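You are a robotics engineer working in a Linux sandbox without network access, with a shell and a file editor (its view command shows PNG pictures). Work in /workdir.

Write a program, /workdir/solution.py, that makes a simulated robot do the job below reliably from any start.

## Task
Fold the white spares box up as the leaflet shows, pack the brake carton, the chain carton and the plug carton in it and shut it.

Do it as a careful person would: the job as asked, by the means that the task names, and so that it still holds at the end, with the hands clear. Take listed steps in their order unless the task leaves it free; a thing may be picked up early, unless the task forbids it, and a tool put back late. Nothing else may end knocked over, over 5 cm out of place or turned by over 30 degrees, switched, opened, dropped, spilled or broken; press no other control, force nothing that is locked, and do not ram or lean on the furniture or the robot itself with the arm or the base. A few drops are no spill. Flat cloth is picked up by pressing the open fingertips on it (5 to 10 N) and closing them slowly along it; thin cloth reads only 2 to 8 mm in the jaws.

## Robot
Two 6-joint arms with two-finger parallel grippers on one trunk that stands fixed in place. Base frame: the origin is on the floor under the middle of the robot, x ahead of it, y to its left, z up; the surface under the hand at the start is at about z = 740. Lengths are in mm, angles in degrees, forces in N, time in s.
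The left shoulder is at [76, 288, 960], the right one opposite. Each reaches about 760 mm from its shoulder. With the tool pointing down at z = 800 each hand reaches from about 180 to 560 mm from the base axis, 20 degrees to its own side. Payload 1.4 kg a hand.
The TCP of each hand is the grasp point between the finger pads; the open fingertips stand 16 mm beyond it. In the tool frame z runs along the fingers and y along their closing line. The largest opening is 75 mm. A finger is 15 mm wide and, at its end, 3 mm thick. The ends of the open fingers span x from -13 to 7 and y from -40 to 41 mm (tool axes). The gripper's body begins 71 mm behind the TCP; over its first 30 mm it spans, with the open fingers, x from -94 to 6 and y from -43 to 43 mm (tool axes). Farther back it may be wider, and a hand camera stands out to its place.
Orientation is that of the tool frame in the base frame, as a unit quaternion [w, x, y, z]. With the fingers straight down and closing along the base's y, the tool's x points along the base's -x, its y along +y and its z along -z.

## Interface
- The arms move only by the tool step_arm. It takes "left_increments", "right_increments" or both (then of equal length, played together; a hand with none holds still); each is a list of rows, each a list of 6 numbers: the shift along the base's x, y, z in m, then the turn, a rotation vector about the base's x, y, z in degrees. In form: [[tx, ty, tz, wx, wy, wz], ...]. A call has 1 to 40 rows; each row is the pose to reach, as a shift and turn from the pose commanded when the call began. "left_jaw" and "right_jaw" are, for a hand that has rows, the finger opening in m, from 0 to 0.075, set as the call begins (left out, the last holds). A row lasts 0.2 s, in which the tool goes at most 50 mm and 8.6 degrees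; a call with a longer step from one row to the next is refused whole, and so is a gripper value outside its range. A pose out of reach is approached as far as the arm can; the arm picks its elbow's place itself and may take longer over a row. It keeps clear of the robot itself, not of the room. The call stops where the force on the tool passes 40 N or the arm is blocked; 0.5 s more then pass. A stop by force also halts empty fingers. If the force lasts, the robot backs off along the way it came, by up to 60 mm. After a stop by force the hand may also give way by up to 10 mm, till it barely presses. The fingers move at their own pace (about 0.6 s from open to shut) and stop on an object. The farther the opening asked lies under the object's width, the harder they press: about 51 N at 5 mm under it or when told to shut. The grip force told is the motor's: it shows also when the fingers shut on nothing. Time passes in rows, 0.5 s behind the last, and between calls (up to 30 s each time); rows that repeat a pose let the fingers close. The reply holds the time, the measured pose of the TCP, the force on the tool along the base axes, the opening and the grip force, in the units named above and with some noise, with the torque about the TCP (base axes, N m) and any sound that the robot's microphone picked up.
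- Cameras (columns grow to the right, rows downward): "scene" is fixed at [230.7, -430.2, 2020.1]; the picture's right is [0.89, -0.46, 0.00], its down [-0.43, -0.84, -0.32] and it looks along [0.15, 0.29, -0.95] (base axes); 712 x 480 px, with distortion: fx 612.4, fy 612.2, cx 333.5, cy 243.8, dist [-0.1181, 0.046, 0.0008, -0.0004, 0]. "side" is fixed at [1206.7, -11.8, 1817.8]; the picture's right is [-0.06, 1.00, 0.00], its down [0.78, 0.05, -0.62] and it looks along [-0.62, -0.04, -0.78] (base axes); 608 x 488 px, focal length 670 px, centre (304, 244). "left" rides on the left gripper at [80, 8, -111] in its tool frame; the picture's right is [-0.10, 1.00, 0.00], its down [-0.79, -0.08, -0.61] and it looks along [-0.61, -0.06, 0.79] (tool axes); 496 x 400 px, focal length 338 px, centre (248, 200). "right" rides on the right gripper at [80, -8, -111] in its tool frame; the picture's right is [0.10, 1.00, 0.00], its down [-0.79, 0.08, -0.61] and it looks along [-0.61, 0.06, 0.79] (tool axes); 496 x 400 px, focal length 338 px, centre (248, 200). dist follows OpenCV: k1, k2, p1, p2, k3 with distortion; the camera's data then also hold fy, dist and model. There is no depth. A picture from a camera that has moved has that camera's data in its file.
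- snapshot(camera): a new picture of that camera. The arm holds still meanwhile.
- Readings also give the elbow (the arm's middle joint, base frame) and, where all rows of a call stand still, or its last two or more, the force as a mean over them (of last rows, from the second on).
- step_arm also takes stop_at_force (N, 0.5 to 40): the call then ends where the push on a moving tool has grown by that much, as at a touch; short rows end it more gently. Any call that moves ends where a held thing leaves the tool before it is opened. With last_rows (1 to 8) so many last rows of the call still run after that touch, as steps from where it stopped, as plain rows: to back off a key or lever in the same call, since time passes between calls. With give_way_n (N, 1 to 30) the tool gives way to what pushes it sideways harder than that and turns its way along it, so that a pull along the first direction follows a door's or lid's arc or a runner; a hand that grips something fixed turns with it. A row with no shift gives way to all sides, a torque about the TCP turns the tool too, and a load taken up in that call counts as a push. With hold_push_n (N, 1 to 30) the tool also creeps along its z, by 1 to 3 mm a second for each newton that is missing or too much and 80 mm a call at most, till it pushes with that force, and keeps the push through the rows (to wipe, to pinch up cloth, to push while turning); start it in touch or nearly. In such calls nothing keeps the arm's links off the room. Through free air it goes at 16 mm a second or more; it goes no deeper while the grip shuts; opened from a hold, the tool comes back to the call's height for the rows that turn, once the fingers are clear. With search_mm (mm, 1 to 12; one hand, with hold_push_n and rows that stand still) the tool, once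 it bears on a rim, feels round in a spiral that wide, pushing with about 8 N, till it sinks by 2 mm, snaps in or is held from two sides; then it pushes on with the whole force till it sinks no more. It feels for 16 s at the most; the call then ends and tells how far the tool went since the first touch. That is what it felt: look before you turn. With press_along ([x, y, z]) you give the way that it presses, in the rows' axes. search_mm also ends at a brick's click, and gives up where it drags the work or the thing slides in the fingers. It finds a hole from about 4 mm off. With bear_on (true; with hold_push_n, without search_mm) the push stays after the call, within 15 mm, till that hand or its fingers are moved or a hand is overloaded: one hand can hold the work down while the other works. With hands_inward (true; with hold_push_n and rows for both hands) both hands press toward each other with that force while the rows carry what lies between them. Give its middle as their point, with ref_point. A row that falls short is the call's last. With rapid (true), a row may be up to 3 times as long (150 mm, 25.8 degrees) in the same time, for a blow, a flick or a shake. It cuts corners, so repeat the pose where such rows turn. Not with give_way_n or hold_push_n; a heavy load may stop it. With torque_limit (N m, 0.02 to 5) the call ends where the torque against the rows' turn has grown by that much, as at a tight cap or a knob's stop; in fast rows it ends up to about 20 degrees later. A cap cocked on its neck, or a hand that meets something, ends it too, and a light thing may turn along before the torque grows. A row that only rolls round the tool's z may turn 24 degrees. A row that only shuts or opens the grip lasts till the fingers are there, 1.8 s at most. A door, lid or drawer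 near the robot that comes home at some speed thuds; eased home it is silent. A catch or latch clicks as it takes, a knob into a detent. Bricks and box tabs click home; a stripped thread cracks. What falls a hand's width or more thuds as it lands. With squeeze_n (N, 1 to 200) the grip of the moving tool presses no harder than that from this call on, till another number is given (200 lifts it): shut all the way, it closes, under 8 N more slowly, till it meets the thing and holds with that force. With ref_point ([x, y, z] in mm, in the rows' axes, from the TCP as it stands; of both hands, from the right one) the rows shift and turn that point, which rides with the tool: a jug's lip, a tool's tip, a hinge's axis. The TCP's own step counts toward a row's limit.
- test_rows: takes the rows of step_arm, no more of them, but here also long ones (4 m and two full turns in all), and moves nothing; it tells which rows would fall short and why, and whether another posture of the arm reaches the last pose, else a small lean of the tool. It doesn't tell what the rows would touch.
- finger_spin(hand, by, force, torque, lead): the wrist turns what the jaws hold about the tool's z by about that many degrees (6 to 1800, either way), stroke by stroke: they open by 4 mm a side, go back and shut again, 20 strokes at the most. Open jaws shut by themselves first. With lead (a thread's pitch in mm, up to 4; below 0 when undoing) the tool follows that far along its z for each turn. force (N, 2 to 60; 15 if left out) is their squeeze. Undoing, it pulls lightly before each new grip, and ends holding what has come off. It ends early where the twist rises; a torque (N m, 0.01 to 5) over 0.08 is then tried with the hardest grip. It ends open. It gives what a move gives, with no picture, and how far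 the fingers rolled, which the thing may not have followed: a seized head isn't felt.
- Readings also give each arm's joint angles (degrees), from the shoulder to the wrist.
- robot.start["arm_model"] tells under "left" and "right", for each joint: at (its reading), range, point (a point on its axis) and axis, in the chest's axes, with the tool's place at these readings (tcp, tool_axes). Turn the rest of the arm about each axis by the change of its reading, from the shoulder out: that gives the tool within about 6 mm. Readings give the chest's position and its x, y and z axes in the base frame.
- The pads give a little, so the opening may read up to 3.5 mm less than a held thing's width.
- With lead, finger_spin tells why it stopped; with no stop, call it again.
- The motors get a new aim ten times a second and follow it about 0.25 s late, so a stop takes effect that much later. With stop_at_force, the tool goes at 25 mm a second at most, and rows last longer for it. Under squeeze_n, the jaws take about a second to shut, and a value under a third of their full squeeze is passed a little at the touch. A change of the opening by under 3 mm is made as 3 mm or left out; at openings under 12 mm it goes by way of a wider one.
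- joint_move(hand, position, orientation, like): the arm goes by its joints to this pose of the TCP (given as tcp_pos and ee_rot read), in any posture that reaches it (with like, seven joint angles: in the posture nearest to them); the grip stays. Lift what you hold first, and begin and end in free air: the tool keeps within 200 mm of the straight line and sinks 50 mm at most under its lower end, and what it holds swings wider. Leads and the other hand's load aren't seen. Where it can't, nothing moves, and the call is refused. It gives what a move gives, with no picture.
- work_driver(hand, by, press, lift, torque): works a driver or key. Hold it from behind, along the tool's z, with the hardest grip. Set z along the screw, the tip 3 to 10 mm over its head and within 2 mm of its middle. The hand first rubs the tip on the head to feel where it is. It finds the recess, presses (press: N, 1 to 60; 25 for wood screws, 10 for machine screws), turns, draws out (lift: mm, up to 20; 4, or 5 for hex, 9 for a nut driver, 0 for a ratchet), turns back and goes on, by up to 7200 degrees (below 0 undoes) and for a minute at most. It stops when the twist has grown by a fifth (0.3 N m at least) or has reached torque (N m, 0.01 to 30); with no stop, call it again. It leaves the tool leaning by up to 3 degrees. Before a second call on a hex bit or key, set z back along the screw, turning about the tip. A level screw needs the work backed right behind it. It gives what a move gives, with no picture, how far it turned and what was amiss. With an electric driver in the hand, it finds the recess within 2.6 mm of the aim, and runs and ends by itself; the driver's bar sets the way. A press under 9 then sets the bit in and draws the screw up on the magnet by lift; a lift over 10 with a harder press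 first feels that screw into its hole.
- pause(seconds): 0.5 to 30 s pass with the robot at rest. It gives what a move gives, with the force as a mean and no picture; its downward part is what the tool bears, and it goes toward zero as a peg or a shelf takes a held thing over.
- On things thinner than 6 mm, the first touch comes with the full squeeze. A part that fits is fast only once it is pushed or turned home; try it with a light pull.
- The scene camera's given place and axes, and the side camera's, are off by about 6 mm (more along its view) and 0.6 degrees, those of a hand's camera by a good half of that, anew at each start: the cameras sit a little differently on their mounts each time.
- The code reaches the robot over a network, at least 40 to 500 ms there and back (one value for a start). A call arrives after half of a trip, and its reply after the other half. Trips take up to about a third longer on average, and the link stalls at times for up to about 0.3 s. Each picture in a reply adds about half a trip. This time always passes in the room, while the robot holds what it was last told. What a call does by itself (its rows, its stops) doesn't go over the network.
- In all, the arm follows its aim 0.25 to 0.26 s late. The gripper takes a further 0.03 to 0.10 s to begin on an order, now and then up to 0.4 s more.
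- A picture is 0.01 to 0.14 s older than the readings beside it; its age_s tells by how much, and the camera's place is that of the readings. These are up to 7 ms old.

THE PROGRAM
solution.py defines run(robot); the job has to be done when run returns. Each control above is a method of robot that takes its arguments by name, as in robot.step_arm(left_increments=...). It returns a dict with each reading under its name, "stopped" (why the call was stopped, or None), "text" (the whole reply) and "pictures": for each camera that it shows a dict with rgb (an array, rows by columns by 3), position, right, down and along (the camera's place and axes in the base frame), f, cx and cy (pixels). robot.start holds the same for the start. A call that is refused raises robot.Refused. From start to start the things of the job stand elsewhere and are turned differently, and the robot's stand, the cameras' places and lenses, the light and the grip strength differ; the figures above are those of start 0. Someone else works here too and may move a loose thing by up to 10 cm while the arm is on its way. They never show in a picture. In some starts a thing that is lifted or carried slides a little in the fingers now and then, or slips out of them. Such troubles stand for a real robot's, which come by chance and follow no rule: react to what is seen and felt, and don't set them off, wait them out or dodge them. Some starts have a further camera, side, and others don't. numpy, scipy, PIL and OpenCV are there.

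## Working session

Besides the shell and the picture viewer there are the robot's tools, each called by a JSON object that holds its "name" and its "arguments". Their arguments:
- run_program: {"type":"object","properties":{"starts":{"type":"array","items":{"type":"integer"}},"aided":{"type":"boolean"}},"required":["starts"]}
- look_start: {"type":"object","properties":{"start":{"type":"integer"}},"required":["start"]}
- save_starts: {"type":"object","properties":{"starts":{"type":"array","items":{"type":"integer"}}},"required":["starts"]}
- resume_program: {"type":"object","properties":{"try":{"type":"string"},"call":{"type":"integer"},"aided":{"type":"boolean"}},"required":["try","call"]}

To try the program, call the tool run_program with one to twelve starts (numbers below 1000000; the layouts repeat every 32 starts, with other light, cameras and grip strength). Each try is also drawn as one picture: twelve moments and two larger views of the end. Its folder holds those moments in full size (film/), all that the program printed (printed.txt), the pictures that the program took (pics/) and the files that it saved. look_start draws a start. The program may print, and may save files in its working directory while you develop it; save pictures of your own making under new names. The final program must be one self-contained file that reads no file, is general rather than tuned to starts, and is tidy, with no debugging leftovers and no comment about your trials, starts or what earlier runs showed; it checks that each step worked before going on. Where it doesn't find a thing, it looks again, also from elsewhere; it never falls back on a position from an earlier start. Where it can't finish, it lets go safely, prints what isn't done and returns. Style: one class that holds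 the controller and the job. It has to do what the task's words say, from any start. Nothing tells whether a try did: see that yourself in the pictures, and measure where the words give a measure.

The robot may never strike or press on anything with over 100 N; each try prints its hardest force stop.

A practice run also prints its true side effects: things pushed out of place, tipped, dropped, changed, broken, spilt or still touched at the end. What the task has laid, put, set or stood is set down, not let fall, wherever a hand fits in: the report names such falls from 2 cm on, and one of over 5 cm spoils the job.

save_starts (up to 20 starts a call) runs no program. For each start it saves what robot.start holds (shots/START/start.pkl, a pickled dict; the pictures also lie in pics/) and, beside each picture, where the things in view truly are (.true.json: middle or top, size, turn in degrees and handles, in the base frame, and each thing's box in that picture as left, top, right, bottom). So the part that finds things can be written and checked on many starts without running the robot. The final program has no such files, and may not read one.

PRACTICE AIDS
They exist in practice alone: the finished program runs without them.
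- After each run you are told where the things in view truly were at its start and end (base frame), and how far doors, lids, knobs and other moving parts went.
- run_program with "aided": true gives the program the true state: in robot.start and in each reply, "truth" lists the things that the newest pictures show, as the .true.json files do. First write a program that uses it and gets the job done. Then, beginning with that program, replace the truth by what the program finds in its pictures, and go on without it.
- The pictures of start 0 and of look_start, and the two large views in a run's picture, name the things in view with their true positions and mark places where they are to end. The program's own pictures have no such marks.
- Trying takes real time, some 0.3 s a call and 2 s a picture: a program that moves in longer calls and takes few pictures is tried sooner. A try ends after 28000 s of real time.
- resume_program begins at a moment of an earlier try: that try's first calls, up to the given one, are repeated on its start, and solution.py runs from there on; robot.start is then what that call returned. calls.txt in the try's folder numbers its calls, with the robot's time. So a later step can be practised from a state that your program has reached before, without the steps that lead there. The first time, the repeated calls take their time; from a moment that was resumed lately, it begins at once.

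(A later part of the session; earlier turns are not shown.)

```bash
cd /workdir/dev; cat b_scene.py c_arm.py d_core.py
```

```text
# ---------------------------------------------------------------- finding things on the table

CELL = 4.0
PLAN = np.moveaxis(np.mgrid[60:860:CELL, -640:700:CELL], 0, -1)
BOARD = vec(160, 280, 12)
# name: (size, hue, how far the hue may be off)
CARTONS = {'brake carton': (vec(85, 45, 20), -4, 15), 'chain carton': (vec(60, 40, 18), 223, 22), 'plug carton': (vec(88, 24, 22), 57, 16)}
CORNERS = np.array([(x, y, z) for x in (-0.5, 0.5) for y in (-0.5, 0.5) for z in (0, 1)])


def on_level(view, pixel, z):
    """The point at a height that a pixel shows."""
    camera = np.array([[view.focal[0], 0, view.centre[0]], [0, view.focal[1], view.centre[1]], [0, 0, 1]])
    ray = view.axes @ vec(*cv2.undistortPoints(np.array([[pixel]], float), camera, view.dist).ravel(), 1)
    return view.eye + ray * (z - view.eye[2]) / min(ray[2], -0.01)


def plan_of(view, z):
    """Seen from above: where at a height there is white, grey and brown."""
    pixels = project(view, np.dstack([PLAN, np.full(PLAN.shape[:2], z)])).astype(np.float32)
    red, _, blue = cv2.remap(balanced(view), pixels, None, cv2.INTER_LINEAR).transpose(2, 0, 1)
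    brown = (red - blue) / (red + blue + 0.04) > 0.14
    return [layer.astype(np.float32) for layer in (~brown & (blue > 0.75), ~brown & (blue > 0.33) & (blue <= 0.75), brown)]


def best_places(inside, around, shapes, yaws, count, region):
    """The places (x, y, yaw) at which convex shapes, given by yaw, gather most of one layer and their rim most of another."""
    found = []
    for yaw in yaws:
        stencil = np.zeros((181, 181), np.uint8)
        for shape in shapes(yaw):
            cv2.fillConvexPoly(stencil, cv2.convexHull(np.round(shape[:, 1::-1] / CELL + 90).astype(np.int32)), 1)
        rim = cv2.dilate(stencil, np.ones((9, 9), np.uint8)) - stencil
        score = sum(cv2.filter2D(layer, -1, part / np.float32(part.sum()), borderType=cv2.BORDER_CONSTANT)
                    for layer, part in ((inside, stencil), (around, rim)))
        score[~region] = -9
        found.append((score.max(), vec(*PLAN.reshape(-1, 2)[score.argmax()], yaw)))
    best = []
    for score, place in sorted(found, key=lambda item: -item[0]):
        if all(abs(wrap(place[2] - other[2])) > 14 for _, other in best):
            best.append((score, place))
    return best[:count]


def find_box(view, angles, loose, near=None):
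    """Fit the box, folded to about these angles, in a view of the table, anywhere or near a place; None if it does not show."""
    white, grey, brown = plan_of(view, TABLE + CARD)
    eye = view.eye - vec(400, 170, TABLE)
    panels = [np.pad(OUTLINES[name], ((0, 0), (0, 1))) @ rot.T + shift for name, (rot, shift) in panel_frames(angles).items()]

    def shadows(yaw):
        return [eye + (points - eye) * eye[2] / (eye[2] - points[:, 2:]) for points in (p @ turn(EZ, yaw).T for p in panels)]

    yaws, region, fits = np.arange(-220, 140, 4), PLAN[..., 0] < 640, []
    if near is not None:
        yaws, region = near[2] + np.arange(-48, 49, 4), np.linalg.norm(PLAN - near[:2], axis=2) < 170
    for _, (x, y, yaw) in best_places(white + 0.3 * grey - brown, 0.5 * (brown - white), shadows, yaws, 4, region):
        blank = SimpleNamespace(rot=turn(EZ, yaw), origin=vec(x, y, TABLE), angles=dict(angles))
        fits.append(fit_blank(view, blank, blank.origin, (0.3, 0.3, 4, 12, 12, 6), loose))
    fit = max(filter(None, fits), key=lambda fit: fit.score, default=None)
    return fit if fit and fit.found > 40 and fit.share > 0.5 else None


def find_board(view):
    """The middle and the turn of the grey board that the cartons lie on, or None."""
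    white, grey, brown = plan_of(view, TABLE + BOARD[2])
    cartons = np.zeros_like(grey)
    for carton in filter(None, (find_carton(view, name, lambda _: TABLE + BOARD[2]) for name in CARTONS)):
        cartons[np.linalg.norm(PLAN - carton.foot[:2], axis=2) < 30] = 1
    (score, place), = best_places((PLAN[..., 0] > 150) * np.where(cartons, 6, grey - 0.5 * brown - 0.3 * white), 0.5 * (brown - grey),
                                  lambda yaw: [CORNERS * BOARD @ turn(EZ, yaw).T], range(0, 180, 3), 1, PLAN[..., 0] < 640)
    return SimpleNamespace(centre=vec(*place[:2], TABLE), yaw=place[2], score=score) if score > 0.5 else None


def carton_blobs(view, name):
    """The outlines (pixels) of the largest patches that have a carton's colour."""
    hue, saturation, value = cv2.cvtColor(cv2.GaussianBlur(view.rgb, (0, 0), 0.7) / 255, cv2.COLOR_RGB2HSV).transpose(2, 0, 1)
    coloured = (saturation > 0.24) & (saturation * value > 0.05) & (view.blind == 0)
    wood = np.median(np.r_[hue[coloured & (abs(hue - 32) < 10)], np.full(200, 32)])
    _, middle, spread = CARTONS[name]
    mask = (coloured & (abs(wrap(hue - middle - 0.7 * (wood - 32))) < spread)).astype(np.uint8)
    mask = cv2.morphologyEx(mask, cv2.MORPH_OPEN, np.ones((2, 2), np.uint8), anchor=(0, 0)) & mask
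    gap = int(22 * view.focal[0] / (view.eye[2] - TABLE)) | 1
    _, labels = cv2.connectedComponents(mask)
    mask[np.bincount(labels.ravel())[labels] < gap ** 2 / 20] = 0
    _, labels = cv2.connectedComponents(cv2.dilate(mask, np.ones((gap, gap), np.uint8)))
    areas = np.bincount(labels[mask > 0], minlength=1)
    return [cv2.convexHull(np.argwhere((labels == label) & (mask > 0))[:, ::-1].astype(np.int32))[:, 0].astype(float)
            for label in np.argsort(-areas)[:12] if areas[label] > gap ** 2 / 3]


def find_carton(view, name, ground):
    """The foot, turn and size of a carton as it lies, or None; ground gives the height of what is under a point."""
    size, best = CARTONS[name][0], None
    ways = np.array([polar(angle)[:2] for angle in range(0, 360, 10)])
    for outline in carton_blobs(view, name):
        middle = on_level(view, outline.mean(0), TABLE + 20)
        ends = outline[(outline @ ways.T).argmax(0)]
        shown = sees(view, ends + 3 * ways, 1)
        if not (150 < middle[0] < 720 and abs(middle[1]) < 640) or shown.sum() < 18:
            continue
        level, scale = ground(middle), np.linalg.norm(middle - view.eye) / view.focal[0]
        for penalty, lying in ((0, size), (scale, size[[0, 2, 1]]), (1.5 * scale, size[[1, 2, 0]])):
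            def misses(place):
                pixels = project(view, vec(*place[:2], level) + CORNERS * lying @ turn(EZ, place[2]).T)
                whole, top = (((part @ ways.T).max(0) - (ends * ways).sum(1) - 0.7) * scale for part in (pixels, pixels[1::2]))
                return np.minimum(whole, 0) + shown * (0.2 * np.maximum(whole, 0) + 0.8 * np.maximum(top, 0))

            for yaw in (0, 60, 120):
                fit = least_squares(misses, (*middle[:2], yaw), loss='soft_l1', f_scale=1.5, max_nfev=20)
                error = np.abs(fit.fun).sum() / shown.sum() + penalty
                if error < 2 + 1.5 * scale and (best is None or error < best.error):
                    best = SimpleNamespace(foot=vec(*fit.x[:2], level), yaw=fit.x[2], size=lying, error=error)
    return best


# ---------------------------------------------------------------- the arms

JOINTS = [0, 1, 3, 4, 5, 6]
STIFFNESS = vec(300, 300, 300, 20, 20, 20) * 1000
ELBOW = (24, 143)
TIP = 16.0
SHOULDER, UPPER_ARM, FOREARM, WRIST_LINK, WRIST_POINT = vec(20, 40.9), 264.0, vec(245, 60), 74.0, vec(-44, 0, -166.3)
# What sets a hand off its readings: six joint offsets (degrees), the give of five joints (degrees per N m), a shift (mm).
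ERROR_SPREAD = vec(0.5, 0.5, 0.5, 4, 4, 4, 0.3, 0.3, 1, 1, 1, 3.5, 3.5, 1.5)


def arm_of(start, hand):
    model = start['arm_model'][hand]
    chest, axes = vec(*start['chest position']), np.array(start['chest axes'], float)
    limits = np.array(model['range'], float)[JOINTS]
    limits[2] = ELBOW
    return SimpleNamespace(home=vec(*model['at'])[JOINTS], limits=limits,
                           points=chest + np.array(model['point'])[JOINTS] @ axes, axes=unit(np.array(model['axis'])[JOINTS] @ axes),
                           tcp=chest + vec(*model['tcp']) @ axes,
                           rot=Rotation.from_matrix((np.array(model['tool_axes']) @ axes).T).as_matrix())


def forward(arm, joints):
    """The tool's place and axes, and the points and axes of the joints."""
    rot, shift, points, axes = np.eye(3), np.zeros(3), [], []
    for point, axis, angle in zip(arm.points, arm.axes, joints - arm.home):
        points.append(rot @ point + shift)
        axes.append(rot @ axis)
        rot = rot @ turn(axis, angle)
        shift = points[-1] - rot @ point
    return rot @ arm.tcp + shift, rot @ arm.rot, np.array(points), np.array(axes)


def inverse(arm, pose):
    """Joint angles for a pose, and how many degrees they keep from their limits."""
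    wrist = pose[0] + pose[1] @ WRIST_POINT - arm.points[0]
    heading, sense = bearing(wrist), np.sign(arm.axes[0, 2])
    wrist, rot = wrist @ turn(EZ, heading), turn(EZ, -heading) @ pose[1]
    dip = bearing((rot[0, 2], -rot[2, 2]))
    out, up = wrist[::2] - SHOULDER - WRIST_LINK * polar(-dip)[:2]
    upper, fore = UPPER_ARM, np.linalg.norm(FOREARM)
    bend = np.degrees(np.arccos(np.clip((out ** 2 + up ** 2 - upper ** 2 - fore ** 2) / (2 * upper * fore), -1, 1)))
    shoulder = bearing((up, out)) - bearing(upper * EX + fore * polar(bend))
    elbow = bend + bearing(FOREARM)
    sideways = np.degrees(np.arcsin(np.clip(rot[1, 2], -1, 1)))
    front = -rot[:, 0] @ turn(EY, dip) @ turn(EZ, sideways)
    joints = vec(sense * heading, shoulder, elbow, wrap(dip + 90 - shoulder - elbow), 90 - sense * sideways, -sense * bearing(front[:0:-1]))
    return np.clip(joints, *arm.limits.T), min((joints - arm.limits[:, 0]).min(), (arm.limits[:, 1] - joints).min())


def give(arm, joints, force):
    """How far the soft joints let the fingertips yield to a force."""
    place, rot, points, axes = forward(arm, joints)
    levers = np.cross(axes, place + TIP * rot[:, 2] - points)
    return levers.T @ (levers @ force / STIFFNESS)


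def hand_error(arm, joints, errors):
    """The shift and the rotation that take the read pose of a hand to its true pose."""
    def bent(angles):
        place, rot, points, axes = forward(arm, angles)
        masses = [(0.6, points[1:3].mean(0), 1), (0.8, points[2:4].mean(0), 2), (0.45, points[3], 2), (0.4, points[4], 3),
                  (0.4, points[5], 4), (0.7, (points[5] + place) / 2, 5)]
        load = vec(*(sum(mass * (centre - points[i]) for mass, centre, link in masses if link >= i) @ np.cross(axes[i], EZ)
                     for i in range(1, 6))) * 0.00981
        true_place, true_rot, _, _ = forward(arm, angles + errors[:6] + np.r_[0, errors[6:11] * load])
        return true_place - place, true_rot @ rot.T

    shift, rot = bent(joints)
    return shift - bent(arm.home)[0] + errors[11:], rot


# ---------------------------------------------------------------- the job

HANDS = ('left', 'right')
OTHER = {'left': 'right', 'right': 'left'}
ERRORS = {'left': slice(0, 14), 'right': slice(14, 28)}
PLACE = slice(28, 31)
PARKED = {'left': (vec(280, 480, 1000), tool(40)), 'right': (vec(280, -450, 1000), tool(-30))}
SIDES = ('left side', 'right side')
SHUT_FINGERS = np.array([(x, sign * y, z) for x, y, z in ((6, 3, 0), (-6, 3, 0), (6, 9, -21), (-24, 6, -21)) for sign in (-1, 1)], float)
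SLOTS = {'brake carton': -48, 'chain carton': 12, 'plug carton': 60}
ROLLED_IN = {'front': 90, 'top': 80, 'inner': 99}
SPRUNG = ({'front': 52, 'top': 55, 'inner': 62}, {'front': 52, 'top': 50, 'inner': 10})
SHUT, AJAR = {'back': 88, 'lid': 92, 'flap': 90}, {'back': 50, 'lid': 42, 'flap': 58}
TABS = 2
SIDE_WORK, HANDOVER = (350, 255, -78), (400, 170, -20)
STRIDE = vec(30, 30, 13)
WALL = 48.0
SQUARE = 4.0
NEAR, FAR = 235.0, 672.0
OPEN = 75.0
DOWN = [0, 0, -1]


class Setback(Exception):
    """A step did not work out."""


class BoxFolder:
    def __init__(self, robot):
        self.robot, self.reply = robot, robot.start
        self.arms = {hand: arm_of(robot.start, hand) for hand in HANDS}
        self.state = np.zeros(31)
        self.covariance = np.diag(np.r_[ERROR_SPREAD, ERROR_SPREAD, 15, 15, 3] ** 2)
        self.angles = dict.fromkeys(CREASES, 0.0)
        self.doubts = dict.fromkeys(CREASES, 0.0)
        self.mounts = {hand: [] for hand in HANDS}
        self.strain, self.packed, self.outcomes = {}, {}, []
        self.board, self.grip, self.pickup, self.clicks = None, None, None, 0
        self.scene_shift = np.zeros(3)
        self.aims = {hand: self.pose(hand) for hand in HANDS}

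    # ------------------------------------------------------------ readings

    def call(self, control, **arguments):
        reply = getattr(self.robot, control)(**arguments)
        self.reply = {**self.reply, **reply}
        self.clicks += reply['text'].count('click')
        return reply

    def read_pose(self, hand):
        return vec(*self.reply[hand + '_tcp_pos']), from_quaternion(self.reply[hand + '_ee_rot'])

    def joints(self, hand):
        return vec(*self.reply[hand + '_joint angles'])[JOINTS]

    def pose(self, hand, state=None):
        """Where the hand truly is, as far as its errors are known."""
        place, rot = self.read_pose(hand)
        shift, tilt = hand_error(self.arms[hand], self.joints(hand), (self.state if state is None else state)[ERRORS[hand]])
        return place + shift, tilt @ rot

    def as_read(self, hand, pose):
        """What the hand reads when it truly is at a pose."""
        arm, errors = self.arms[hand], self.state[ERRORS[hand]]
        shift, tilt = hand_error(arm, inverse(arm, pose)[0] - errors[:6], errors)
        return pose[0] - shift, tilt.T @ pose[1]

    def leeway(self, hand, pose):
        return inverse(self.arms[hand], self.as_read(hand, pose))[1]

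    def reaches(self, hand, pose, margin=3.0):
        return self.leeway(hand, pose) > margin

    def has_room(self, hand, pose, margin=3.0):
        """Whether a hand reaches a pose and keeps off the robot's own stand there."""
        x, _, z = (pose[0] + np.vstack([PALM, CAMERA]) @ pose[1].T).T
        return ((x > 150) | (z > 885)).all() and self.reaches(hand, pose, margin)

    def width(self, hand):
        return self.reply[hand + '_width']

    def pinches(self, hand):
        """Whether the shut jaws hold a single panel."""
        return 0.3 < self.width(hand) < 7

    def force(self, hand):
        return vec(*self.reply[hand + '_contact_force'])

    # ------------------------------------------------------------ the box

    def blank(self, state=None):
        x, y, yaw = (self.state if state is None else state)[PLACE]
        return SimpleNamespace(rot=turn(EZ, yaw), origin=vec(x, y, TABLE), angles=dict(self.angles))

    def world(self, point):
        blank = self.blank()
        return blank.origin + blank.rot @ vec(*point)

    def at(self, point, axes, finger=0.0):
        """The pose that puts a fingertip (finger: its place along the tool's y) at a point; all in the box frame."""
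        return self.world(point - axes @ vec(0, finger, TIP)), self.blank().rot @ axes

    def tip(self, hand, finger=0.0):
        """Where a fingertip is, in the box frame."""
        blank, (place, rot) = self.blank(), self.pose(hand)
        return (place + rot @ vec(0, finger, TIP) - blank.origin) @ blank.rot

    def disturbed(self, shift=4.0, angle=2.0):
        self.covariance[PLACE, PLACE] += np.diag(vec(shift, shift, angle) ** 2)

    def expect(self, doubt, angles):
        self.angles.update(angles)
        self.doubts.update(dict.fromkeys(angles, doubt))

    # ------------------------------------------------------------ moving

    def move(self, hand, *poses, speed=40.0, spin=8.0, rest=0, jaw=None, again=True, **options):
        """Lead a hand through true poses (speed and spin per row); tells whether it was stopped."""
        keys = [self.as_read(hand, pose) for pose in (self.aims[hand], *poses)]
        rows = []
        for (place, rot), (next_place, next_rot) in zip(keys, keys[1:]):
            swing = rotvec(next_rot @ rot.T)
            count = int(np.ceil(max(np.linalg.norm(next_place - place) / speed, np.linalg.norm(swing) / spin, 0.01)))
            rows += [(place + share * (next_place - place), matrix(share * swing) @ rot) for share in np.arange(1, count + 1) / count]
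        rows += [keys[-1]] * rest
        if jaw is not None:
            options[hand + '_jaw'] = float(np.clip(jaw, 0, OPEN)) / 1000
        place, rot = keys[0]
        for first in range(0, len(rows), 40):
            part = rows[first:first + 40]
            options[hand + '_increments'] = [[*map(float, (p - place) / 1000), *map(float, rotvec(r @ rot.T))] for p, r in part]
            reply = self.call('step_arm', **options)
            if reply['stopped'] or 'out of reach' in reply['text']:
                self.aims[hand] = self.pose(hand)
                if not any(words in (reply['stopped'] or '') for words in ('its limit', 'blocked')):
                    return True
                pressed = OTHER[hand] if f'({OTHER[hand]} hand)' in reply['text'] else hand
                self.aims[pressed] = self.pose(pressed)
                self.strain.pop(pressed, None)
                if again and first == 0 and 'stopped in row 1 ' in reply['text']:
                    return self.move(hand, *poses, speed=speed, spin=spin, rest=rest, again=False, **options)
                raise Setback(f'the {pressed} arm met something')
            place, rot = part[-1]
        if 'hold_push_n' in options:
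            self.aims[hand] = self.pose(hand)
        elif poses:
            self.aims[hand] = poses[-1]
        return False

    def allowed(self, hand, poses):
        """Whether the robot would lead a hand through these poses."""
        (place, rot), *keys = (self.as_read(hand, pose) for pose in (self.aims[hand], *poses))
        rows = [[*map(float, (p - place) / 1000), *map(float, rotvec(r @ rot.T))] for p, r in keys]
        return 'short' not in self.call('test_rows', **{hand + '_increments': rows})['text']

    def settle(self, hand, pose, within=1.0, tries=3):
        """Bring a free hand to a pose by its readings; tells how far off it stays."""
        for attempt in range(tries + 1):
            now = self.pose(hand)
            miss = max(np.linalg.norm(pose[0] - now[0]), np.linalg.norm(rotvec(pose[1] @ now[1].T)))
            if miss < within or attempt == tries:
                break
            self.aims[hand] = now
            if self.move(hand, pose):
                return miss
        self.aims[hand] = pose
        return miss

    def steer(self, hand, poses, jaws=None, most=12.0):
        """Lead a hand through poses one by one, and make up at each for what it trails (by most at the most)."""
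        ahead = np.zeros(3)
        for pose, jaw in zip(poses, jaws or [None] * len(poses)):
            place, rot = self.aims[hand]
            wanted = ahead + 0.8 * (place - self.pose(hand)[0])
            wanted *= most / max(most, np.linalg.norm(wanted))
            self.aims[hand], ahead = (place - wanted + ahead, rot), wanted
            for _ in range(4):
                if not self.move(hand, pose, speed=6, spin=4, jaw=jaw):
                    break
                ahead = np.zeros(3)
            self.log('steer', hand, finger=self.width(hand) / 2 * (-1 if self.width(hand) > 72 else 1))
        self.aims[hand] = self.aims[hand][0] + ahead, self.aims[hand][1]

    # ------------------------------------------------------------ looking

    def scene_view(self):
        view = view_of(self.call('snapshot', camera='scene')['pictures']['scene'])
        view.eye = view.eye + self.scene_shift
        return view

    def hand_view(self, hand):
        """A new picture of a hand's camera, put where the camera truly is."""
        view = view_of(self.call('snapshot', camera=hand)['pictures'][hand])
        read_place, read_rot = self.read_pose(hand)
        width = self.width(hand)
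        if width > 40 and len(self.mounts[hand]) < 9:
            offset = mount_offset(view, read_place, read_rot, width)
            self.mounts[hand] += [] if offset is None else [offset]
        place, rot = self.pose(hand)
        mount = np.median(self.mounts[hand], 0) if self.mounts[hand] else np.zeros(3)
        view.eye = place + rot @ ((view.eye - read_place) @ read_rot + mount)
        view.axes = rot @ read_rot.T @ view.axes
        for owner in HANDS:
            place, rot = self.pose(owner)
            bodies = [finger_body(self.width(owner), sign) for sign in (-1, 1)] + [PALM] + ([] if owner == hand else [WRIST])
            for body in bodies:
                points = place + body @ rot.T
                if owner == hand or ((points - view.eye) @ view.axes[:, 2]).min() > 20:
                    hide(view, points, 6)
        return view

    def look(self, hand, guesses=({},), learn=True):
        """Fit the box in a hand's picture, and learn from it the box's place, its creases and the hand's errors."""
        view = self.hand_view(hand)
        place, rot = self.pose(hand)
        self.covariance[ERRORS[hand], ERRORS[hand]] += np.diag(np.r_[np.zeros(3), np.full(3, 0.1), np.zeros(5), np.full(3, 0.3)] ** 2)
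        used = np.r_[ERRORS[hand], PLACE]

        def misfit(state, seen):
            blank, (hand_place, hand_rot) = self.blank(state), self.pose(hand, state)
            in_box = blank.origin + blank.rot @ seen.rot.T @ (place - seen.origin)
            return np.r_[rotvec(hand_rot @ rot.T @ seen.rot @ blank.rot.T), hand_place - in_box]

        def slopes(state, seen):
            result, now = np.zeros((6, len(state))), misfit(state, seen)
            for i in used:
                result[:, i] = (misfit(state + 0.01 * np.eye(len(state))[i], seen) - now) / 0.01
            return result

        slope = slopes(self.state, self.blank())
        spread = 1.5 * np.sqrt(np.diag(slope @ self.covariance @ slope.T)) + vec(1, 1, 1, 2, 2, 2)
        loose = {name: doubt for name, doubt in self.doubts.items() if doubt > 0}
        fit = fit_blank(view, self.blank(), place, spread, loose, guesses)
        self.report(hand, view, fit)
        if fit is None or fit.found < max(25, 1.4 * fit.missed) or (learn and fit.found - 1.5 * fit.missed < 15):
            return None
        if not learn:
            return fit
        noise = fit.covariance[:6, :6] + np.diag(vec(0.15, 0.15, 0.15, 0.4, 0.4, 0.4) ** 2)
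        state, miss = self.state, misfit(self.state, fit.blank)
        surprise = miss @ np.linalg.solve(slope @ self.covariance @ slope.T + noise, miss)
        if surprise > 15:
            self.disturbed(0.5 * np.linalg.norm(miss[3:5]), 0.5 * abs(miss[2]))
            noise = noise * max(1.0, miss @ np.linalg.solve(slope @ self.covariance @ slope.T + noise, miss) / 10)
        for _ in range(2):
            gain = self.covariance @ slope.T @ np.linalg.inv(slope @ self.covariance @ slope.T + noise)
            state = self.state - gain @ (misfit(state, fit.blank) + slope @ (self.state - state))
            last, slope = slope, slopes(state, fit.blank)
        aims = {owner: self.as_read(owner, self.aims[owner]) for owner in HANDS}
        self.state, self.covariance = state, self.covariance - gain @ last @ self.covariance
        for owner, (aim_place, aim_rot) in aims.items():
            shift, tilt = hand_error(self.arms[owner], self.joints(owner), state[ERRORS[owner]])
            self.aims[owner] = aim_place + shift, tilt @ aim_rot
        for name, variance in zip(loose, np.diag(fit.covariance)[6:]):
            if fit.support[name] >= 4:
                self.angles[name], self.doubts[name] = fit.blank.angles[name], max(np.sqrt(variance), 3.0)
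        return fit
```

```bash
cd /workdir/dev; cat e_job1.py e_job2.py
```

```text
    # ------------------------------------------------------------ travelling and checking

    def radial(self, hand, place):
        """The bearing of a place from an arm's first joint."""
        return bearing(place - self.arms[hand].points[0])

    def leaning(self, hand, place, rot, least=0, most=50):
        """The pose with the least forward lean about the fingertips at which the hand reaches a place."""
        tip, poses = place + TIP * rot[:, 2], []
        for lean in range(least, most + 1, 5):
            leaned = turn(polar(self.radial(hand, place) - 90), lean) @ rot
            poses.append((tip - TIP * leaned[:, 2], leaned))
        return max(poses, key=lambda pose: min(self.leeway(hand, pose), 11))

    def way_over(self, hand, pose, height):
        """Poses that lead a hand to above a pose, with the fingertips no lower than height."""
        def raised(place, rot):
            return self.leaning(hand, place + EZ * max(0.0, TABLE + height + TIP - place[2]), rot)

        way = [raised(*self.aims[hand]), raised(*pose)]
        twists = [wrap(bearing(-rot[:, 0]) - self.radial(hand, place)) for place, rot in way]
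        if abs(twists[0] - twists[1]) > 100:
            middle = (way[0][0] + way[1][0]) / 2
            way.insert(1, self.leaning(hand, middle, tool(self.radial(hand, middle) + np.mean(twists))))
        return way

    def travel(self, hand, pose, height=110.0, jaw=None):
        return self.move(hand, *self.way_over(hand, pose, height), pose, jaw=jaw, squeeze_n=200)

    def study(self, hand, spot=(0, 0, 0)):
        """Look at a spot of the box in several postures, to learn the hand's errors."""
        centre = self.world(spot)
        heading = self.radial(hand, centre)
        fits = []
        for height, back, pitch, roll in ((140, 40, 0, 0), (95, 20, 10, 30), (95, 20, 10, -30), (90, 0, 35, 0)):
            rot = tool(heading, pitch, roll)
            place = centre + height * EZ - back * polar(heading) - TIP * rot[:, 2]
            self.travel(hand, self.leaning(hand, place, rot), height=90, jaw=OPEN)
            fits.append(self.look(hand))
        if sum(map(bool, fits)) < 3:
            self.mounts[hand].clear()
            raise Setback('the box is lost from sight')

    def lift_off(self, hand, rise=30.0, **options):
        """Take a pressing hand up into free air, where its readings tell its aim again."""
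        place, rot = self.aims[hand]
        place = place - self.strain.pop(hand, 0)
        self.move(hand, (place, rot), (place + rise * EZ, rot), speed=15, **options)
        self.aims[hand] = self.pose(hand)

    def survey(self, hand, spot=(-60, 0), guesses=({},)):
        """Look at the box from above a spot and, if that fails, from higher up."""
        for rise in (50, 130):
            place = self.world((*spot, self.clear_height() + rise + TIP))
            self.travel(hand, self.leaning(hand, place, tool(self.radial(hand, place))), height=self.clear_height() + 15, jaw=OPEN)
            fit = self.look(hand, guesses)
            if fit:
                return fit
            self.disturbed(25, 6)
            self.doubts = {name: min(1.5 * doubt, 20) for name, doubt in self.doubts.items()}
        raise Setback('the box is lost from sight')

    def check(self, hand, guesses=({},)):
        """Look at the box from where the hand is and, if that fails, from above its middle."""
        if not self.look(hand, guesses):
            self.disturbed(15, 4)
            self.survey(hand, guesses=guesses)

    def stays(self, hand):
        """Whether a hand's camera shows the box at about its known place."""
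        fit = self.look(hand, learn=False)
        return fit is not None and np.linalg.norm(fit.blank.origin - self.blank().origin) < 20

    def approach(self, hand, pose, height, jaw):
        """Travel to a pose close to the box, and make sure that nobody has moved the box meanwhile."""
        self.travel(hand, pose, height, jaw)
        if not self.stays(hand):
            before = self.state[PLACE].copy()
            self.survey(hand)
            if np.abs((self.state[PLACE] - before) / (12, 12, 5)).max() > 1:
                raise Setback('the box has been moved')
            self.travel(hand, pose, height, jaw)

    # ------------------------------------------------------------ the side walls

    def astride(self, name, side, pitch=0.0):
        """Poses of jaws that stand across the crease of a side wall.

        The function returned takes a point (out from the crease, up from the table), the roll of the hand in the sense
        of the fold, and which place between the fingertips (out from their middle) is to be at that point."""
        _, point, outward, _ = PANELS[name]
        outward = vec(*outward, 0)
        upright = tool(bearing(outward) - 90 * side, pitch)

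        def pose(out, up, roll=0.0, finger=0.0):
            return self.at(vec(*point, 0) + out * outward + up * EZ, turn(np.cross(outward, EZ), roll) @ upright, side * finger)
        return pose

    def best_astride(self, name):
        """The best way for the left hand to stand across a crease: its merit, how far the hand can roll (0: out of reach), its poses."""
        choices = [(0, 0, None)]
        for side, pitch in product((1, -1), (0, 12, -12, 24, -24)):
            pose = self.astride(name, side, pitch)
            for roll in np.linspace(-3, 36, 6):
                if not self.has_room('left', pose(18, 12, roll)):
                    break
                choices.append((roll - 0.2 * abs(pitch), roll, pose))
        return max(choices, key=lambda choice: choice[0])

    def prise_up(self, hand, name):
        """One fingertip pins the floor at the crease, the other takes the wall's edge, and the hand rolls the wall up."""
        _, roll, pose = self.best_astride(name)
        if roll < 10:
            raise Setback(f'the {name} is out of reach')
        self.travel(hand, pose(10, 70), height=70, jaw=OPEN)
        self.check(hand)
        span = WALL * np.cos(np.radians(self.angles[name]))
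        press = dict(hold_push_n=23, bear_on=True, press_along=DOWN)
        self.move(hand, pose(span / 2, 25, -2.7), pose(span / 2, 6, -2.7), speed=20, jaw=span + 12, squeeze_n=200)
        self.settle(hand, pose(span / 2, 6, -2.7))
        self.move(hand, pose(span / 2, -8, -2.7), speed=2, stop_at_force=5)
        self.move(hand, rest=1, jaw=span)
        self.move(hand, rest=5, **press)
        self.move(hand, rest=1, jaw=10, squeeze_n=13, **press)
        self.log('squeeze', hand)
        place, rot = self.aims[hand]
        outward = self.blank().rot @ vec(*PANELS[name][2], 0)
        pivot = place + TIP * rot[:, 2] - outward * (self.width(hand) / 2 + 3)

        def rolled(angle):
            swing = turn(np.cross(outward, EZ), angle)
            return pivot + swing @ (place - pivot) - (3 + 0.2 * angle) * outward, swing @ rot

        self.move(hand, *map(rolled, np.linspace(0, roll + 3, 6)), speed=6, spin=3, **press)
        self.call('pause', seconds=1.5)
        self.log(f'roll {roll:.0f}', hand)
        self.lift_off(hand, 40, jaw=self.width(hand) + 12, squeeze_n=200)
        self.move(hand, pose(0, 90), jaw=OPEN)
        before = self.angles[name]
        self.expect(10, {name: before + 12})
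        self.disturbed(10, 4)
        self.check(hand, ({}, {name: before}))

    def pinch_way(self, angle, pose, roll):
        """The poses that bring the open jaws round a side wall that stands at an angle, and their opening."""
        wall, across, fingers = (polar(direction)[:2] for direction in (angle, roll, 90 + roll))
        skew = 24 * wall @ across
        jaw = abs(skew) + 19
        middle = 24 * wall + (0, CARD / 2) + skew / 2 * across
        middle = middle + fingers * max(0.0, 4 - middle[1] + jaw / 2 * abs(across[1])) / fingers[1]
        return [pose(*middle + out * fingers, roll) for out in (60, 28, 0)], jaw

    def pinch(self, hand, name, pose, roll):
        """Take a raised side wall by its faces; the hand's roll sets the wall at 90 degrees plus roll."""
        (high, close, low), jaw = self.pinch_way(self.angles[name], pose, roll)
        self.approach(hand, high, self.clear_height(), jaw)
        self.move(hand, close)
        self.settle(hand, close, within=1.5)
        self.move(hand, low, speed=10)
        self.move(hand, rest=1, jaw=0, squeeze_n=200)
        self.log('pinched', hand)
        self.disturbed(3, 2)
        return self.pinches(hand)

    @staticmethod
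    def pinch_roll(angle):
        """The hand's roll for taking a side wall that stands at an angle."""
        return float(np.clip(angle - 70, -32, SQUARE))

    @staticmethod
    def wall_grip(roll):
        """Where the fingertips hold a side wall (out from its crease, up from the table)."""
        return 22 * polar(90 + roll)[:2] + (0, CARD / 2 - 1)

    def swing_wall(self, hand, pose, start, end):
        self.move(hand, *(pose(*self.wall_grip(roll), roll) for roll in np.linspace(start, end, 6)), spin=6)

    def release_wall(self, hand, name, pose, roll, angle):
        self.move(hand, rest=1, jaw=44, squeeze_n=200)
        self.move(hand, pose(*self.wall_grip(roll) + 40 * polar(90 + roll)[:2], roll), pose(0, 100), jaw=44)
        self.move(hand, rest=1, jaw=OPEN)
        self.log('let go')
        if self.doubts[name]:
            self.expect(12, {name: angle})
        self.disturbed(6, 3)
        self.check(hand, ({}, {name: angle - 25}))

    def bend_wall(self, name):
        """Pinch a raised side wall and bend it far over, so that it springs back to square."""
        start, pose = float(np.clip(self.angles[name] - 70, -32, 0)), self.astride(name, -PANELS[name][2][0])
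        held = self.pinch('left', name, pose, start)
        if held:
            self.swing_wall('left', pose, start, 62)
            self.call('pause', seconds=2)
            self.settle('left', pose(*self.wall_grip(62), 62), within=2, tries=1)
            self.call('pause', seconds=4)
            self.log(f'over {start:.0f}', 'left')
            self.swing_wall('left', pose, 62, 0)
            self.expect(10, {ear: -12 for ear in CREASES if PANELS[ear][0] == name})
        self.release_wall('left', name, pose, 0 if held else start, 87 if held else self.angles[name])

    # ------------------------------------------------------------ moving the box

    def clearance(self, points, place, far):
        """How far the box at a place (x, y, yaw) keeps from the board and from the borders of the free table."""
        points = vec(*place[:2], 0) + points[points[:, 2] < 45] @ turn(EZ, place[2]).T
        on_board = np.abs((points - self.board.centre) @ turn(EZ, self.board.yaw))[:, :2] - BOARD[:2] / 2
        return min((on_board.max(1) + 20 * (points[:, 2] > 18)).min(), far - points[:, 0].max(), points[:, 0].min() - 125, 640 - points[:, 1].max())

    def free_place(self, x, y, yaw):
        """The place nearest to the given one, further to the left, that is clear of the board."""
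        points = card_points(self.angles)
        return next((vec(x, y + extra, yaw) for extra in range(0, 160, 5) if self.clearance(points, (x, y + extra, yaw), 2000) > 18),
                    vec(x, y + 160, yaw))

    def route(self, goal, walls, sides=(1, -1)):
        """Search a lattice of places for the cheapest way to slide the box to a goal with the left hand.

        walls holds the angles of the walls that may be taken. Tells the grip (wall, side, pitch, roll) to begin with,
        and the places that the box passes till that grip has to change."""
        points, start, grips = card_points(self.angles), self.state[PLACE].copy(), list(product(walls, sides, (0, 20, -20)))
        far = max(FAR + 20, (start[0] + (points @ turn(EZ, start[2]).T)[:, 0]).max() + 15)

        @cache
        def can_hold(node, grip, roll=SQUARE, margin=3):
            self.state[PLACE] = goal + STRIDE * node
            return self.has_room('left', self.astride(*grip)(*self.wall_grip(roll), roll), margin)

        @cache
        def crowding(node):
            return 10 * max(0.0, 15 - self.clearance(points, goal + STRIDE * node, far))

        here, queue, done, found = tuple((start - goal) / STRIDE), [], set(), (None, [])
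        for grip, steeper in product(grips, (0, 20)):
            roll = min(self.pinch_roll(walls[grip[0]]) + steeper, SQUARE)
            self.state[PLACE] = start
            way, _ = self.pinch_way(walls[grip[0]], self.astride(*grip), roll)
            if self.allowed('left', self.way_over('left', way[0], 90) + way) and can_hold(here, grip, roll):
                heapq.heappush(queue, (0, 2 * abs(grip[2]) + 15 * steeper, here, grip, (*grip, roll), (), False))
        while queue:
            _, cost, node, grip, first, way, changed = heapq.heappop(queue)
            if (node, grip) in done or not can_hold(node, grip):
                continue
            done.add((node, grip))
            if not any(node):
                found = first, [goal + STRIDE * place for place in way]
                break
            steps = [(tuple(np.round(node) + step), grip) for step in product((-1, 0, 1), repeat=3)]
            steps += [(node, other) for other in grips if way and (node, other) not in done
                      and can_hold(node, other, self.pinch_roll(max(walls[other[0]], 48)), 8)]
            for place, other in set(steps) - done:
                total = cost + (600 if other != grip else 30 * np.linalg.norm(np.subtract(place, node)) + crowding(place))
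                later = changed or other != grip
                heapq.heappush(queue, (total + 30 * np.linalg.norm(place), total, place, other, first, way + (place,) * (not later), later))
        self.state[PLACE] = start
        return found

    def slide(self, hand, way):
        """Slide the box along places; the wall in the hand is lifted a little meanwhile."""
        blank, (place, rot) = self.blank(), self.pose(hand)
        self.aims[hand] = place, rot

        def held(rise):
            swing = self.blank().rot @ blank.rot.T
            return self.blank().origin + swing @ (place - blank.origin) + rise * EZ, swing @ rot

        poses = [held(10), *(held(10) for self.state[PLACE] in way)]
        width = self.width(hand)
        if self.move(hand, *poses, speed=20, spin=5) and self.width(hand) < width / 3:
            gaps = [np.linalg.norm(pose[0] - self.pose(hand)[0]) for pose in poses[1:]]
            self.state[PLACE] = way[np.argmin(gaps)]
            raise Setback('the box slipped from the hand')
        self.settle(hand, poses[-1], within=3, tries=2)
        self.move(hand, held(1))
        self.log(f'carried {self.state[PLACE]}', hand)

    def carry(self, *place, walls=SIDES[:1], sides=(1, -1)):
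        """The left hand takes the box by a raised side wall and slides it to a place, with new grips as the wrist needs them."""
        hand, goal = 'left', self.free_place(*place)
        if self.grip is not None:
            self.shift(*(place if place[2] > -30 else HANDOVER))
            self.let_go()
        for _ in range(6):
            if np.abs((self.state[PLACE] - goal) / (15, 15, 6)).max() < 1:
                return
            grip, way = self.route(goal, {name: self.angles[name] for name in walls if self.angles[name] > 18}, sides)
            if not way:
                raise Setback('the box cannot be moved to where both hands reach it')
            name, pose, roll = grip[0], self.astride(*grip[:3]), grip[3]
            if self.pinch(hand, name, pose, roll):
                self.swing_wall(hand, pose, roll, SQUARE)
                roll = SQUARE
                self.slide(hand, way)
            self.release_wall(hand, name, pose, roll, max(self.angles[name], 40))
        raise Setback('the box does not get to its place')

    def clear_height(self):
        """A height at which the fingertips pass over the box."""
        return 30 + card_points(self.angles)[:, 2].max()

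    def fold_sides(self):
        def merits(name):
            raised, ease = self.angles[name] > 27, self.best_astride(name)[0]
            movable = (raised or ease > 10) and self.route(self.free_place(*SIDE_WORK), {name: max(self.angles[name], 28)})[1]
            return bool(movable), raised, min(ease, 33), name == 'left side'

        if min(self.angles[name] for name in SIDES) >= 83:
            return
        first = max(SIDES, key=merits)
        self.until(first, 27, self.prise_up, 'left', first, tries=9)
        for name in SIDES:
            if self.angles[name] < 83:
                self.carry(*SIDE_WORK, walls=SIDES)
            self.until(name, 27, self.prise_up, 'left', name, tries=9)
            self.until(name, 83, self.bend_wall, name)
    # ------------------------------------------------------------ one hand pins the card

    def park(self, hand):
        self.travel(hand, PARKED[hand], height=self.clear_height() + 30)

    def press(self, hand, force, rows):
        """Build up a force (base axes) on what the fingertips touch, and keep it."""
        self.strain[hand] = give(self.arms[hand], self.joints(hand), force)
        way = unit(self.strain[hand])
        self.move(hand, rest=rows, hold_push_n=float(force @ way), bear_on=True, press_along=way.tolist())

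    def pin(self, hand, spot, lean, toward, twist, force=15):
        """Press a spot of the card on the table with the shut fingertips, and keep it pressed.

        The fingers lean toward, and the hand is twisted to, bearings that count from the arm's own."""
        tip = self.world((*spot, CARD))
        radial = self.radial(hand, tip)
        rot = turn(polar(radial + toward - 90), lean) @ tool(radial + twist)
        place = tip - TIP * rot[:, 2]
        self.approach(hand, (place + (self.clear_height() - CARD) * EZ, rot), self.clear_height() + 20, 0)
        self.settle(hand, self.aims[hand], within=3, tries=1)
        self.move(hand, (place + 12 * EZ, rot), speed=20)
        self.move(hand, (place - 20 * EZ, rot), speed=4, stop_at_force=6)
        self.press(hand, -force * EZ, 8)
        self.log('pinned', hand)
        self.disturbed(8, 2)

    def unpin(self, hand):
        self.lift_off(hand, 35)
        self.disturbed(6, 2)
        self.park(hand)

    # ------------------------------------------------------------ the ears

    def ear_pose(self, hand, name, style, angle, rise=0.0):
        """The pose in which a hand's shut fingers stand behind an ear that is folded to an angle.

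        As far as the wrist lets it, the hand's front faces the ear's end (facing 1) or its crease (-1)."""
        (_, point, outward, _), (facing, twists, lean, roll) = PANELS[name], style
        (rot, shift), (square, _) = (panel_frames({**self.angles, name: a})[name] for a in (angle, 90))
        touch = self.world(rot @ vec(np.sign(OUTLINES[name][0, 0]) * 143, point[1] + 42 * outward[1], -CARD / 2) + shift)
        along, square, inward = (self.blank().rot @ v for v in (rot @ vec(*outward, 0), square @ vec(*outward, 0), rot[:, 2]))
        radial = self.radial(hand, touch)
        twist = wrap(bearing(square) + 90 - 90 * facing - radial) + wrap(bearing(along) - bearing(square))
        axes = turn(polar(radial), roll) @ tool(radial + np.clip(twist, *twists))
        _, axes = self.leaning(hand, touch - 12 * inward + (rise - 5) * EZ, axes, lean)
        corners = SHUT_FINGERS @ axes.T
        lead = corners[np.argmax(corners @ inward)]
        tip = touch - (lead @ inward) * inward - 0.5 * (lead @ along) * along + (rise - 21) * EZ
        return tip - TIP * axes[:, 2], axes

    def fold_ear(self, hand, name, style, view):
        """Sweep an ear round far past square, so that it stays folded; the other hand holds the box."""
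        def behind(angle, rise=0.0):
            return self.ear_pose(hand, name, style, angle, rise)

        self.survey(hand, view)
        start, wall = self.angles[name] - 20, PANELS[name][0]
        self.travel(hand, behind(start, 40), height=90, jaw=0)
        self.settle(hand, behind(start, 40), within=2, tries=2)
        self.move(hand, behind(start, -6), speed=15)
        self.log('ear start', hand)
        self.move(hand, *(behind(angle, np.interp(angle, (60, 120), (-6, 0))) for angle in np.linspace(start, 146, 11)), speed=15)
        self.settle(hand, behind(146), within=2, tries=1)
        self.call('pause', seconds=4)
        self.log('ear over', hand, OTHER[hand])
        self.move(hand, behind(120), behind(100), behind(80, 10), behind(70, 75), speed=20)
        self.expect(12, {name: 78})
        self.expect(5, {wall: self.angles[wall]})
        self.disturbed(6, 2)
        self.survey(hand, view, ({}, {name: 45}))
        self.log('ear done')

    def fold_front_ear(self, name, place, view):
        self.carry(*place)
        if not self.mounts['right']:
            self.park('left')
            self.study('right', (10, -125, 0))
        self.pin('left', (0, 50), 15, -90, -30, 18)
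        self.fold_ear('right', name, (-1, (-100, 95), 20, 0), view)
        self.park('right')
        self.lift_off('left', 35)
        self.disturbed(3, 1)
        self.survey('left', (-40, -60))

    def fold_front_ears(self):
        for name, place, view in (('left front ear', (455, 240, -15), (0, -140)), ('right front ear', (410, 245, -37), (50, -130))):
            self.until(name, 72, self.fold_front_ear, name, place, view)
```

```bash
cd /workdir/dev; cat e_job3.py e_job4.py
```

```text
    # ------------------------------------------------------------ the front wall

    def card(self, name, point, **angles):
        """Where a point of a panel (flat place, height over its mid-plane) is in the box frame."""
        rot, shift = panel_frames({**self.angles, **angles})[name]
        return rot @ vec(*point) + shift

    def tip_over(self, name, most):
        """Tip the box in the left hand about the crease of its front or back wall, so that the table bends that wall."""
        place, rot = self.aims['left'] = self.pose('left')
        _, point, outward, _ = PANELS[name]
        pivot, axis = self.world((*point, CARD)), self.blank().rot @ np.cross(EZ, vec(*outward, 0))
        way = [(pivot + swing @ (place + 2 * EZ - pivot), swing @ rot) for swing in (turn(axis, angle) for angle in range(0, most + 1, 4))]
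        while len(way) > 1 and not (self.reaches('left', way[-1]) and self.allowed('left', way)):
            way.pop()
        self.move('left', *way, spin=5)
        self.call('pause', seconds=5)
        self.log(f'tipped {4 * len(way) - 4}', 'left')
        if not self.pinches('left'):
            raise Setback('the side wall slipped from the hand')
        self.move('left', *way[::-1], (place, rot), spin=5)
        self.log('back', 'left')

    def crease_front(self):
        """Take the box by its right wall and tip it forward."""
        self.carry(410, 245, -37)
        pose = self.astride('right side', 1)
        if self.pinch('left', 'right side', pose, SQUARE):
            self.tip_over('front', 60)
            self.expect(15, {'front': 20})
        self.release_wall('left', 'right side', pose, SQUARE, 87)
        self.survey('left', (-60, -110), ({}, {'front': 5}))
        self.log('front')

    def front_pose(self, y, z, roll, finger):
        """The right hand across the front wall, with a place between its fingertips at (y, z)."""
        return self.at((30, y, z), tool(0, 0, roll), finger)

    def roll_front(self):
        """The inner finger pushes the front panels up and over the ears while the outer one backs the front wall.

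        Tells whether the jaws end shut on the doubled wall."""
        def under(front, jaw, roll):
            edge = self.card('inner', (0, -178, -CARD / 2), front=front)[1:]
            y, z = edge + 15 * polar(-max(front, 106 - roll))[:2] - 3 * polar(roll)[:2]
            return self.front_pose(y, z, roll, jaw / 2)

        def over(top, inner, low=None):
            tip = self.card('inner', (0, -163, -CARD / 2), front=90, top=top, inner=inner)[1:]
            span = 50 * polar(38)[:2] if low is None else tip - (-79, low)
            return self.front_pose(*tip - 3 * (top < 60) * unit(span), bearing(span), np.linalg.norm(span) / 2), np.linalg.norm(span)

        front = self.angles['front']
        if self.angles['inner'] < 35:
            fronts = np.linspace(front, 88, 6)
            jaws, rolls = np.interp(fronts, (35, 65), (0, 50)), np.interp(fronts, (30, 70), (18, 38))
            steps = [(under(front - 10, 0, 18), 0), *((under(*step), step[1]) for step in zip(fronts, jaws, rolls))]
            steps += [over(*step) for step in ((20, 0), (45, 0), (68, 0), (88, 2, 24), (90, 25, 20))]
        else:
            steps = [(self.front_pose(y, 37, 20, -OPEN / 2), OPEN) for y in (-135, -110, -95, -83, -78, -78)]
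            steps += [(self.front_pose(-78, 37, 38, -25), 50), over(88, 2, 33), over(90, 25, 26)]
        ((place, rot), jaw), *steps = steps + [over(90, 45, 18)]
        steps += [(self.front_pose(-80, z, 1, -jaw / 2), jaw) for z, jaw in ((16, 32), (10, 34), (8, 30))]
        self.travel('right', (place + 30 * EZ, rot), height=self.clear_height(), jaw=jaw)
        self.settle('right', (place, rot), within=2)
        self.steer('right', *map(list, zip(*steps)))
        self.move('right', rest=2, jaw=0)
        self.log('shut', 'right')
        place, rot = self.aims['right'] = self.pose('right')
        for rise in range(4, 21, 4):
            if self.width('right') > 12:
                self.move('right', (place + rise * EZ, rot), speed=3, rest=2, jaw=0)
                self.log('lifted', 'right')
        return self.width('right') <= 12

    def seat_front(self):
        """The pads slide down the rolled wall, which takes the inner panel along till its tabs click home."""
        place, rot = self.aims['right'] = self.pose('right')
        for squeeze in (15, 20, 11):
            if self.clicks >= TABS:
                break
            self.move('right', rest=3, jaw=0, squeeze_n=squeeze)
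            for depth in range(10, 41, 5):
                if self.clicks < TABS and self.force('right')[2] < 29:
                    self.move('right', (place - depth * EZ, rot), speed=5)
            self.log(f'seated {self.clicks}', 'right')
            self.move('right', rest=4, jaw=0, squeeze_n=6)
            self.move('right', (place + 8 * (self.clicks < TABS) * EZ, rot), speed=10)

    def lock_front(self):
        self.carry(372, 186, -40, sides=(1,))
        self.pin('left', (-30, 40), 20, -125, 0, 20)
        self.survey('right', (40, -150))
        self.outcomes = [ROLLED_IN, *SPRUNG]
        rolled = self.roll_front()
        if rolled:
            self.seat_front()
        self.move('right', rest=2, jaw=24 if rolled else 60, squeeze_n=200)
        self.aims['right'] = self.pose('right')
        self.move('right', self.front_pose(-73.5, 100, 10, 0))
        self.log('open', 'right')
        self.unpin('left')
        self.park('right')
        self.expect(6 * (self.clicks < TABS), ROLLED_IN)
        self.disturbed(4, 2)
        self.survey('left', (-60, -60), self.outcomes)

    def fold_front(self):
        self.until('front', 12, self.crease_front)
        for _ in range(4):
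            if self.clicks < TABS:
                self.lock_front()
        if self.clicks < TABS and self.angles['front'] < 75:
            raise Setback('the front wall springs open')
        self.expect(0, {**ROLLED_IN, **dict.fromkeys((*SIDES, 'left front ear', 'right front ear'), 90)})
        self.outcomes = []


    # ------------------------------------------------------------ the right hand holds the box by its front wall

    def front_grip(self, out=0.0, roll=0.0, jaw=9.0):
        """The right hand with its outer fingertip on the front wall, rolled outward about it, or drawn out from there."""
        axes = turn(EX, roll) @ tool(0, 20)
        return self.at(self.grip - out * axes[:, 2], axes, -jaw / 2)

    def hold(self, x=-45, z=14):
        if not (-35 < self.state[PLACE][2] < 15 and self.reaches('right', self.at(vec(x, -78, 90), tool(0, 20)), 8)):
            self.carry(*HANDOVER)
        self.park('left')
        self.grip = vec(x, -77.8, z)
        self.approach('right', self.front_grip(75 - z), 90, 36)
        self.settle('right', self.front_grip(70 - z), within=1.5)
        self.move('right', self.front_grip(), speed=12)
        self.move('right', rest=1, jaw=0, squeeze_n=200)
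        self.disturbed(3, 2)
        self.log('held', 'right')
        if not 5 < self.width('right') < 13:
            raise Setback('the front wall is not in the hand')

    def let_go(self):
        self.move('right', rest=1, jaw=36)
        self.move('right', self.front_grip(70), speed=20)
        self.grip = None
        self.disturbed(3, 2)
        self.travel('right', PARKED['right'], height=100)
        self.survey('left', (-80, 40))

    def shift(self, *place, grip=(-45, 14)):
        """The right hand slides the box to a place and goes on holding it."""
        if self.grip is None:
            self.hold(*grip)
        self.slide('right', np.linspace(self.state[PLACE], self.free_place(*place), 6)[1:])
        self.disturbed(5, 2)
        if self.width('right') < 5:
            raise Setback('the front wall slipped from the hand')

    def fold_back_ear(self, name, place, style, view):
        self.shift(*place)
        self.fold_ear('left', name, style, view)
        self.park('left')

    def fold_back_ears(self):
        for name, *how in (('right back ear', (410, 185, 30), (-1, (-90, 90), 15, -25), (60, 120)),
                           ('left back ear', (440, 175, -28), (1, (-25, 100), 0, -20), (-80, 120))):
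            self.until(name, 72, self.fold_back_ear, name, *how)

    def fold_back(self):
        self.until('back', 24, self.raise_back)

    def raise_back(self):
        """Take the box by its left wall and stand it on its back."""
        self.carry(420, 170, -15)
        pose = self.astride('left side', 1, 28)
        if self.pinch('left', 'left side', pose, 0):
            self.tip_over('back', 92)
            self.expect(15, {'back': 50})
        self.move('left', rest=1, jaw=40)
        self.move('left', pose(0, 110), jaw=40)
        self.disturbed(6, 3)
        self.survey('left', (-120, 40), ({}, {'back': 25}))

    # ------------------------------------------------------------ the wings and the flap

    def on_panel(self, name, point, axes, out=0.0, **angles):
        """The pose that puts the fingertips at a point of a panel, or out from it; point and axes are those of the flat blank."""
        rot, shift = panel_frames({**self.angles, **angles})[name]
        return self.at(rot @ (vec(*point) - out * axes[:, 2]) + shift, rot @ axes)

    def bend_panel(self, name, point, heading, pitch, over, release):
        """Pinch a panel of the raised lid at a point, bend it over and let go of it at the release angle.

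        At heading and pitch 0 the fingers come from the flap's end, with the hand's front to the right."""
        def grip(angle, out=0.0):
            return self.on_panel(name, point, turn(EX, -90) @ tool(heading, pitch), out, **{name: angle})

        start = self.angles[name]
        self.travel('left', grip(start, 48), height=self.clear_height(), jaw=50)
        self.settle('left', grip(start, 48), within=1.5)
        self.move('left', grip(start), speed=12)
        self.move('left', rest=1, jaw=0, squeeze_n=200)
        self.log(name + ' held', 'left')
        if self.pinches('left'):
            self.move('left', *map(grip, np.linspace(start, over, 10)), spin=6)
            self.settle('left', grip(over), within=2, tries=1)
            self.call('pause', seconds=5)
            self.log('over', 'left')
            self.move('left', *map(grip, np.linspace(over, release, 6)))
            self.expect(10, {name: 0.585 * over})
            start = release
        self.move('left', rest=1, jaw=30)
        self.move('left', grip(start, 50), speed=20)
        self.expect(6, {'back': self.angles['back']})
        self.disturbed(5, 2)
        self.log('bent')

    def crease_wing(self, name):
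        place, point, pitch = ((430, 171, -15), (-117, 222, 0), 45) if name == 'left wing' else ((440, 190, 35), (120, 226, 0), -5)
        self.shift(*place)
        self.survey('left', (min(point[0] + 30, 0), 150))
        self.bend_panel(name, point, 0, pitch, 106, 65)
        self.survey('left', (min(point[0] + 30, 0), 150))
        self.park('left')

    def square_wing(self, name):
        sign = PANELS[name][2][0]
        self.carry(345, 270, -95)
        self.survey('left', (0, -10))
        self.bend_panel(name, (sign * 116, 205, 0), 90 + 90 * sign, 90, 160, 95)
        self.expect(6, {'lid': self.angles['lid'], 'flap': self.angles['flap']})
        self.disturbed(15, 5)
        self.survey('left', (0, -10))

    def crease_flap(self):
        self.shift(440, 190, 35)
        self.survey('left', (0, 150))
        self.bend_panel('flap', (0, 286, 0), 0, 0, 102, 62)
        self.survey('left', (0, 150))
        self.park('left')

    def fold_lid(self):
        for name in ('right wing', 'left wing'):
            self.until(name, 45, self.crease_wing, name)
        for name in ('left wing', 'right wing'):
            self.until(name, 88, self.square_wing, name)
        self.until('flap', 45, self.crease_flap)
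```

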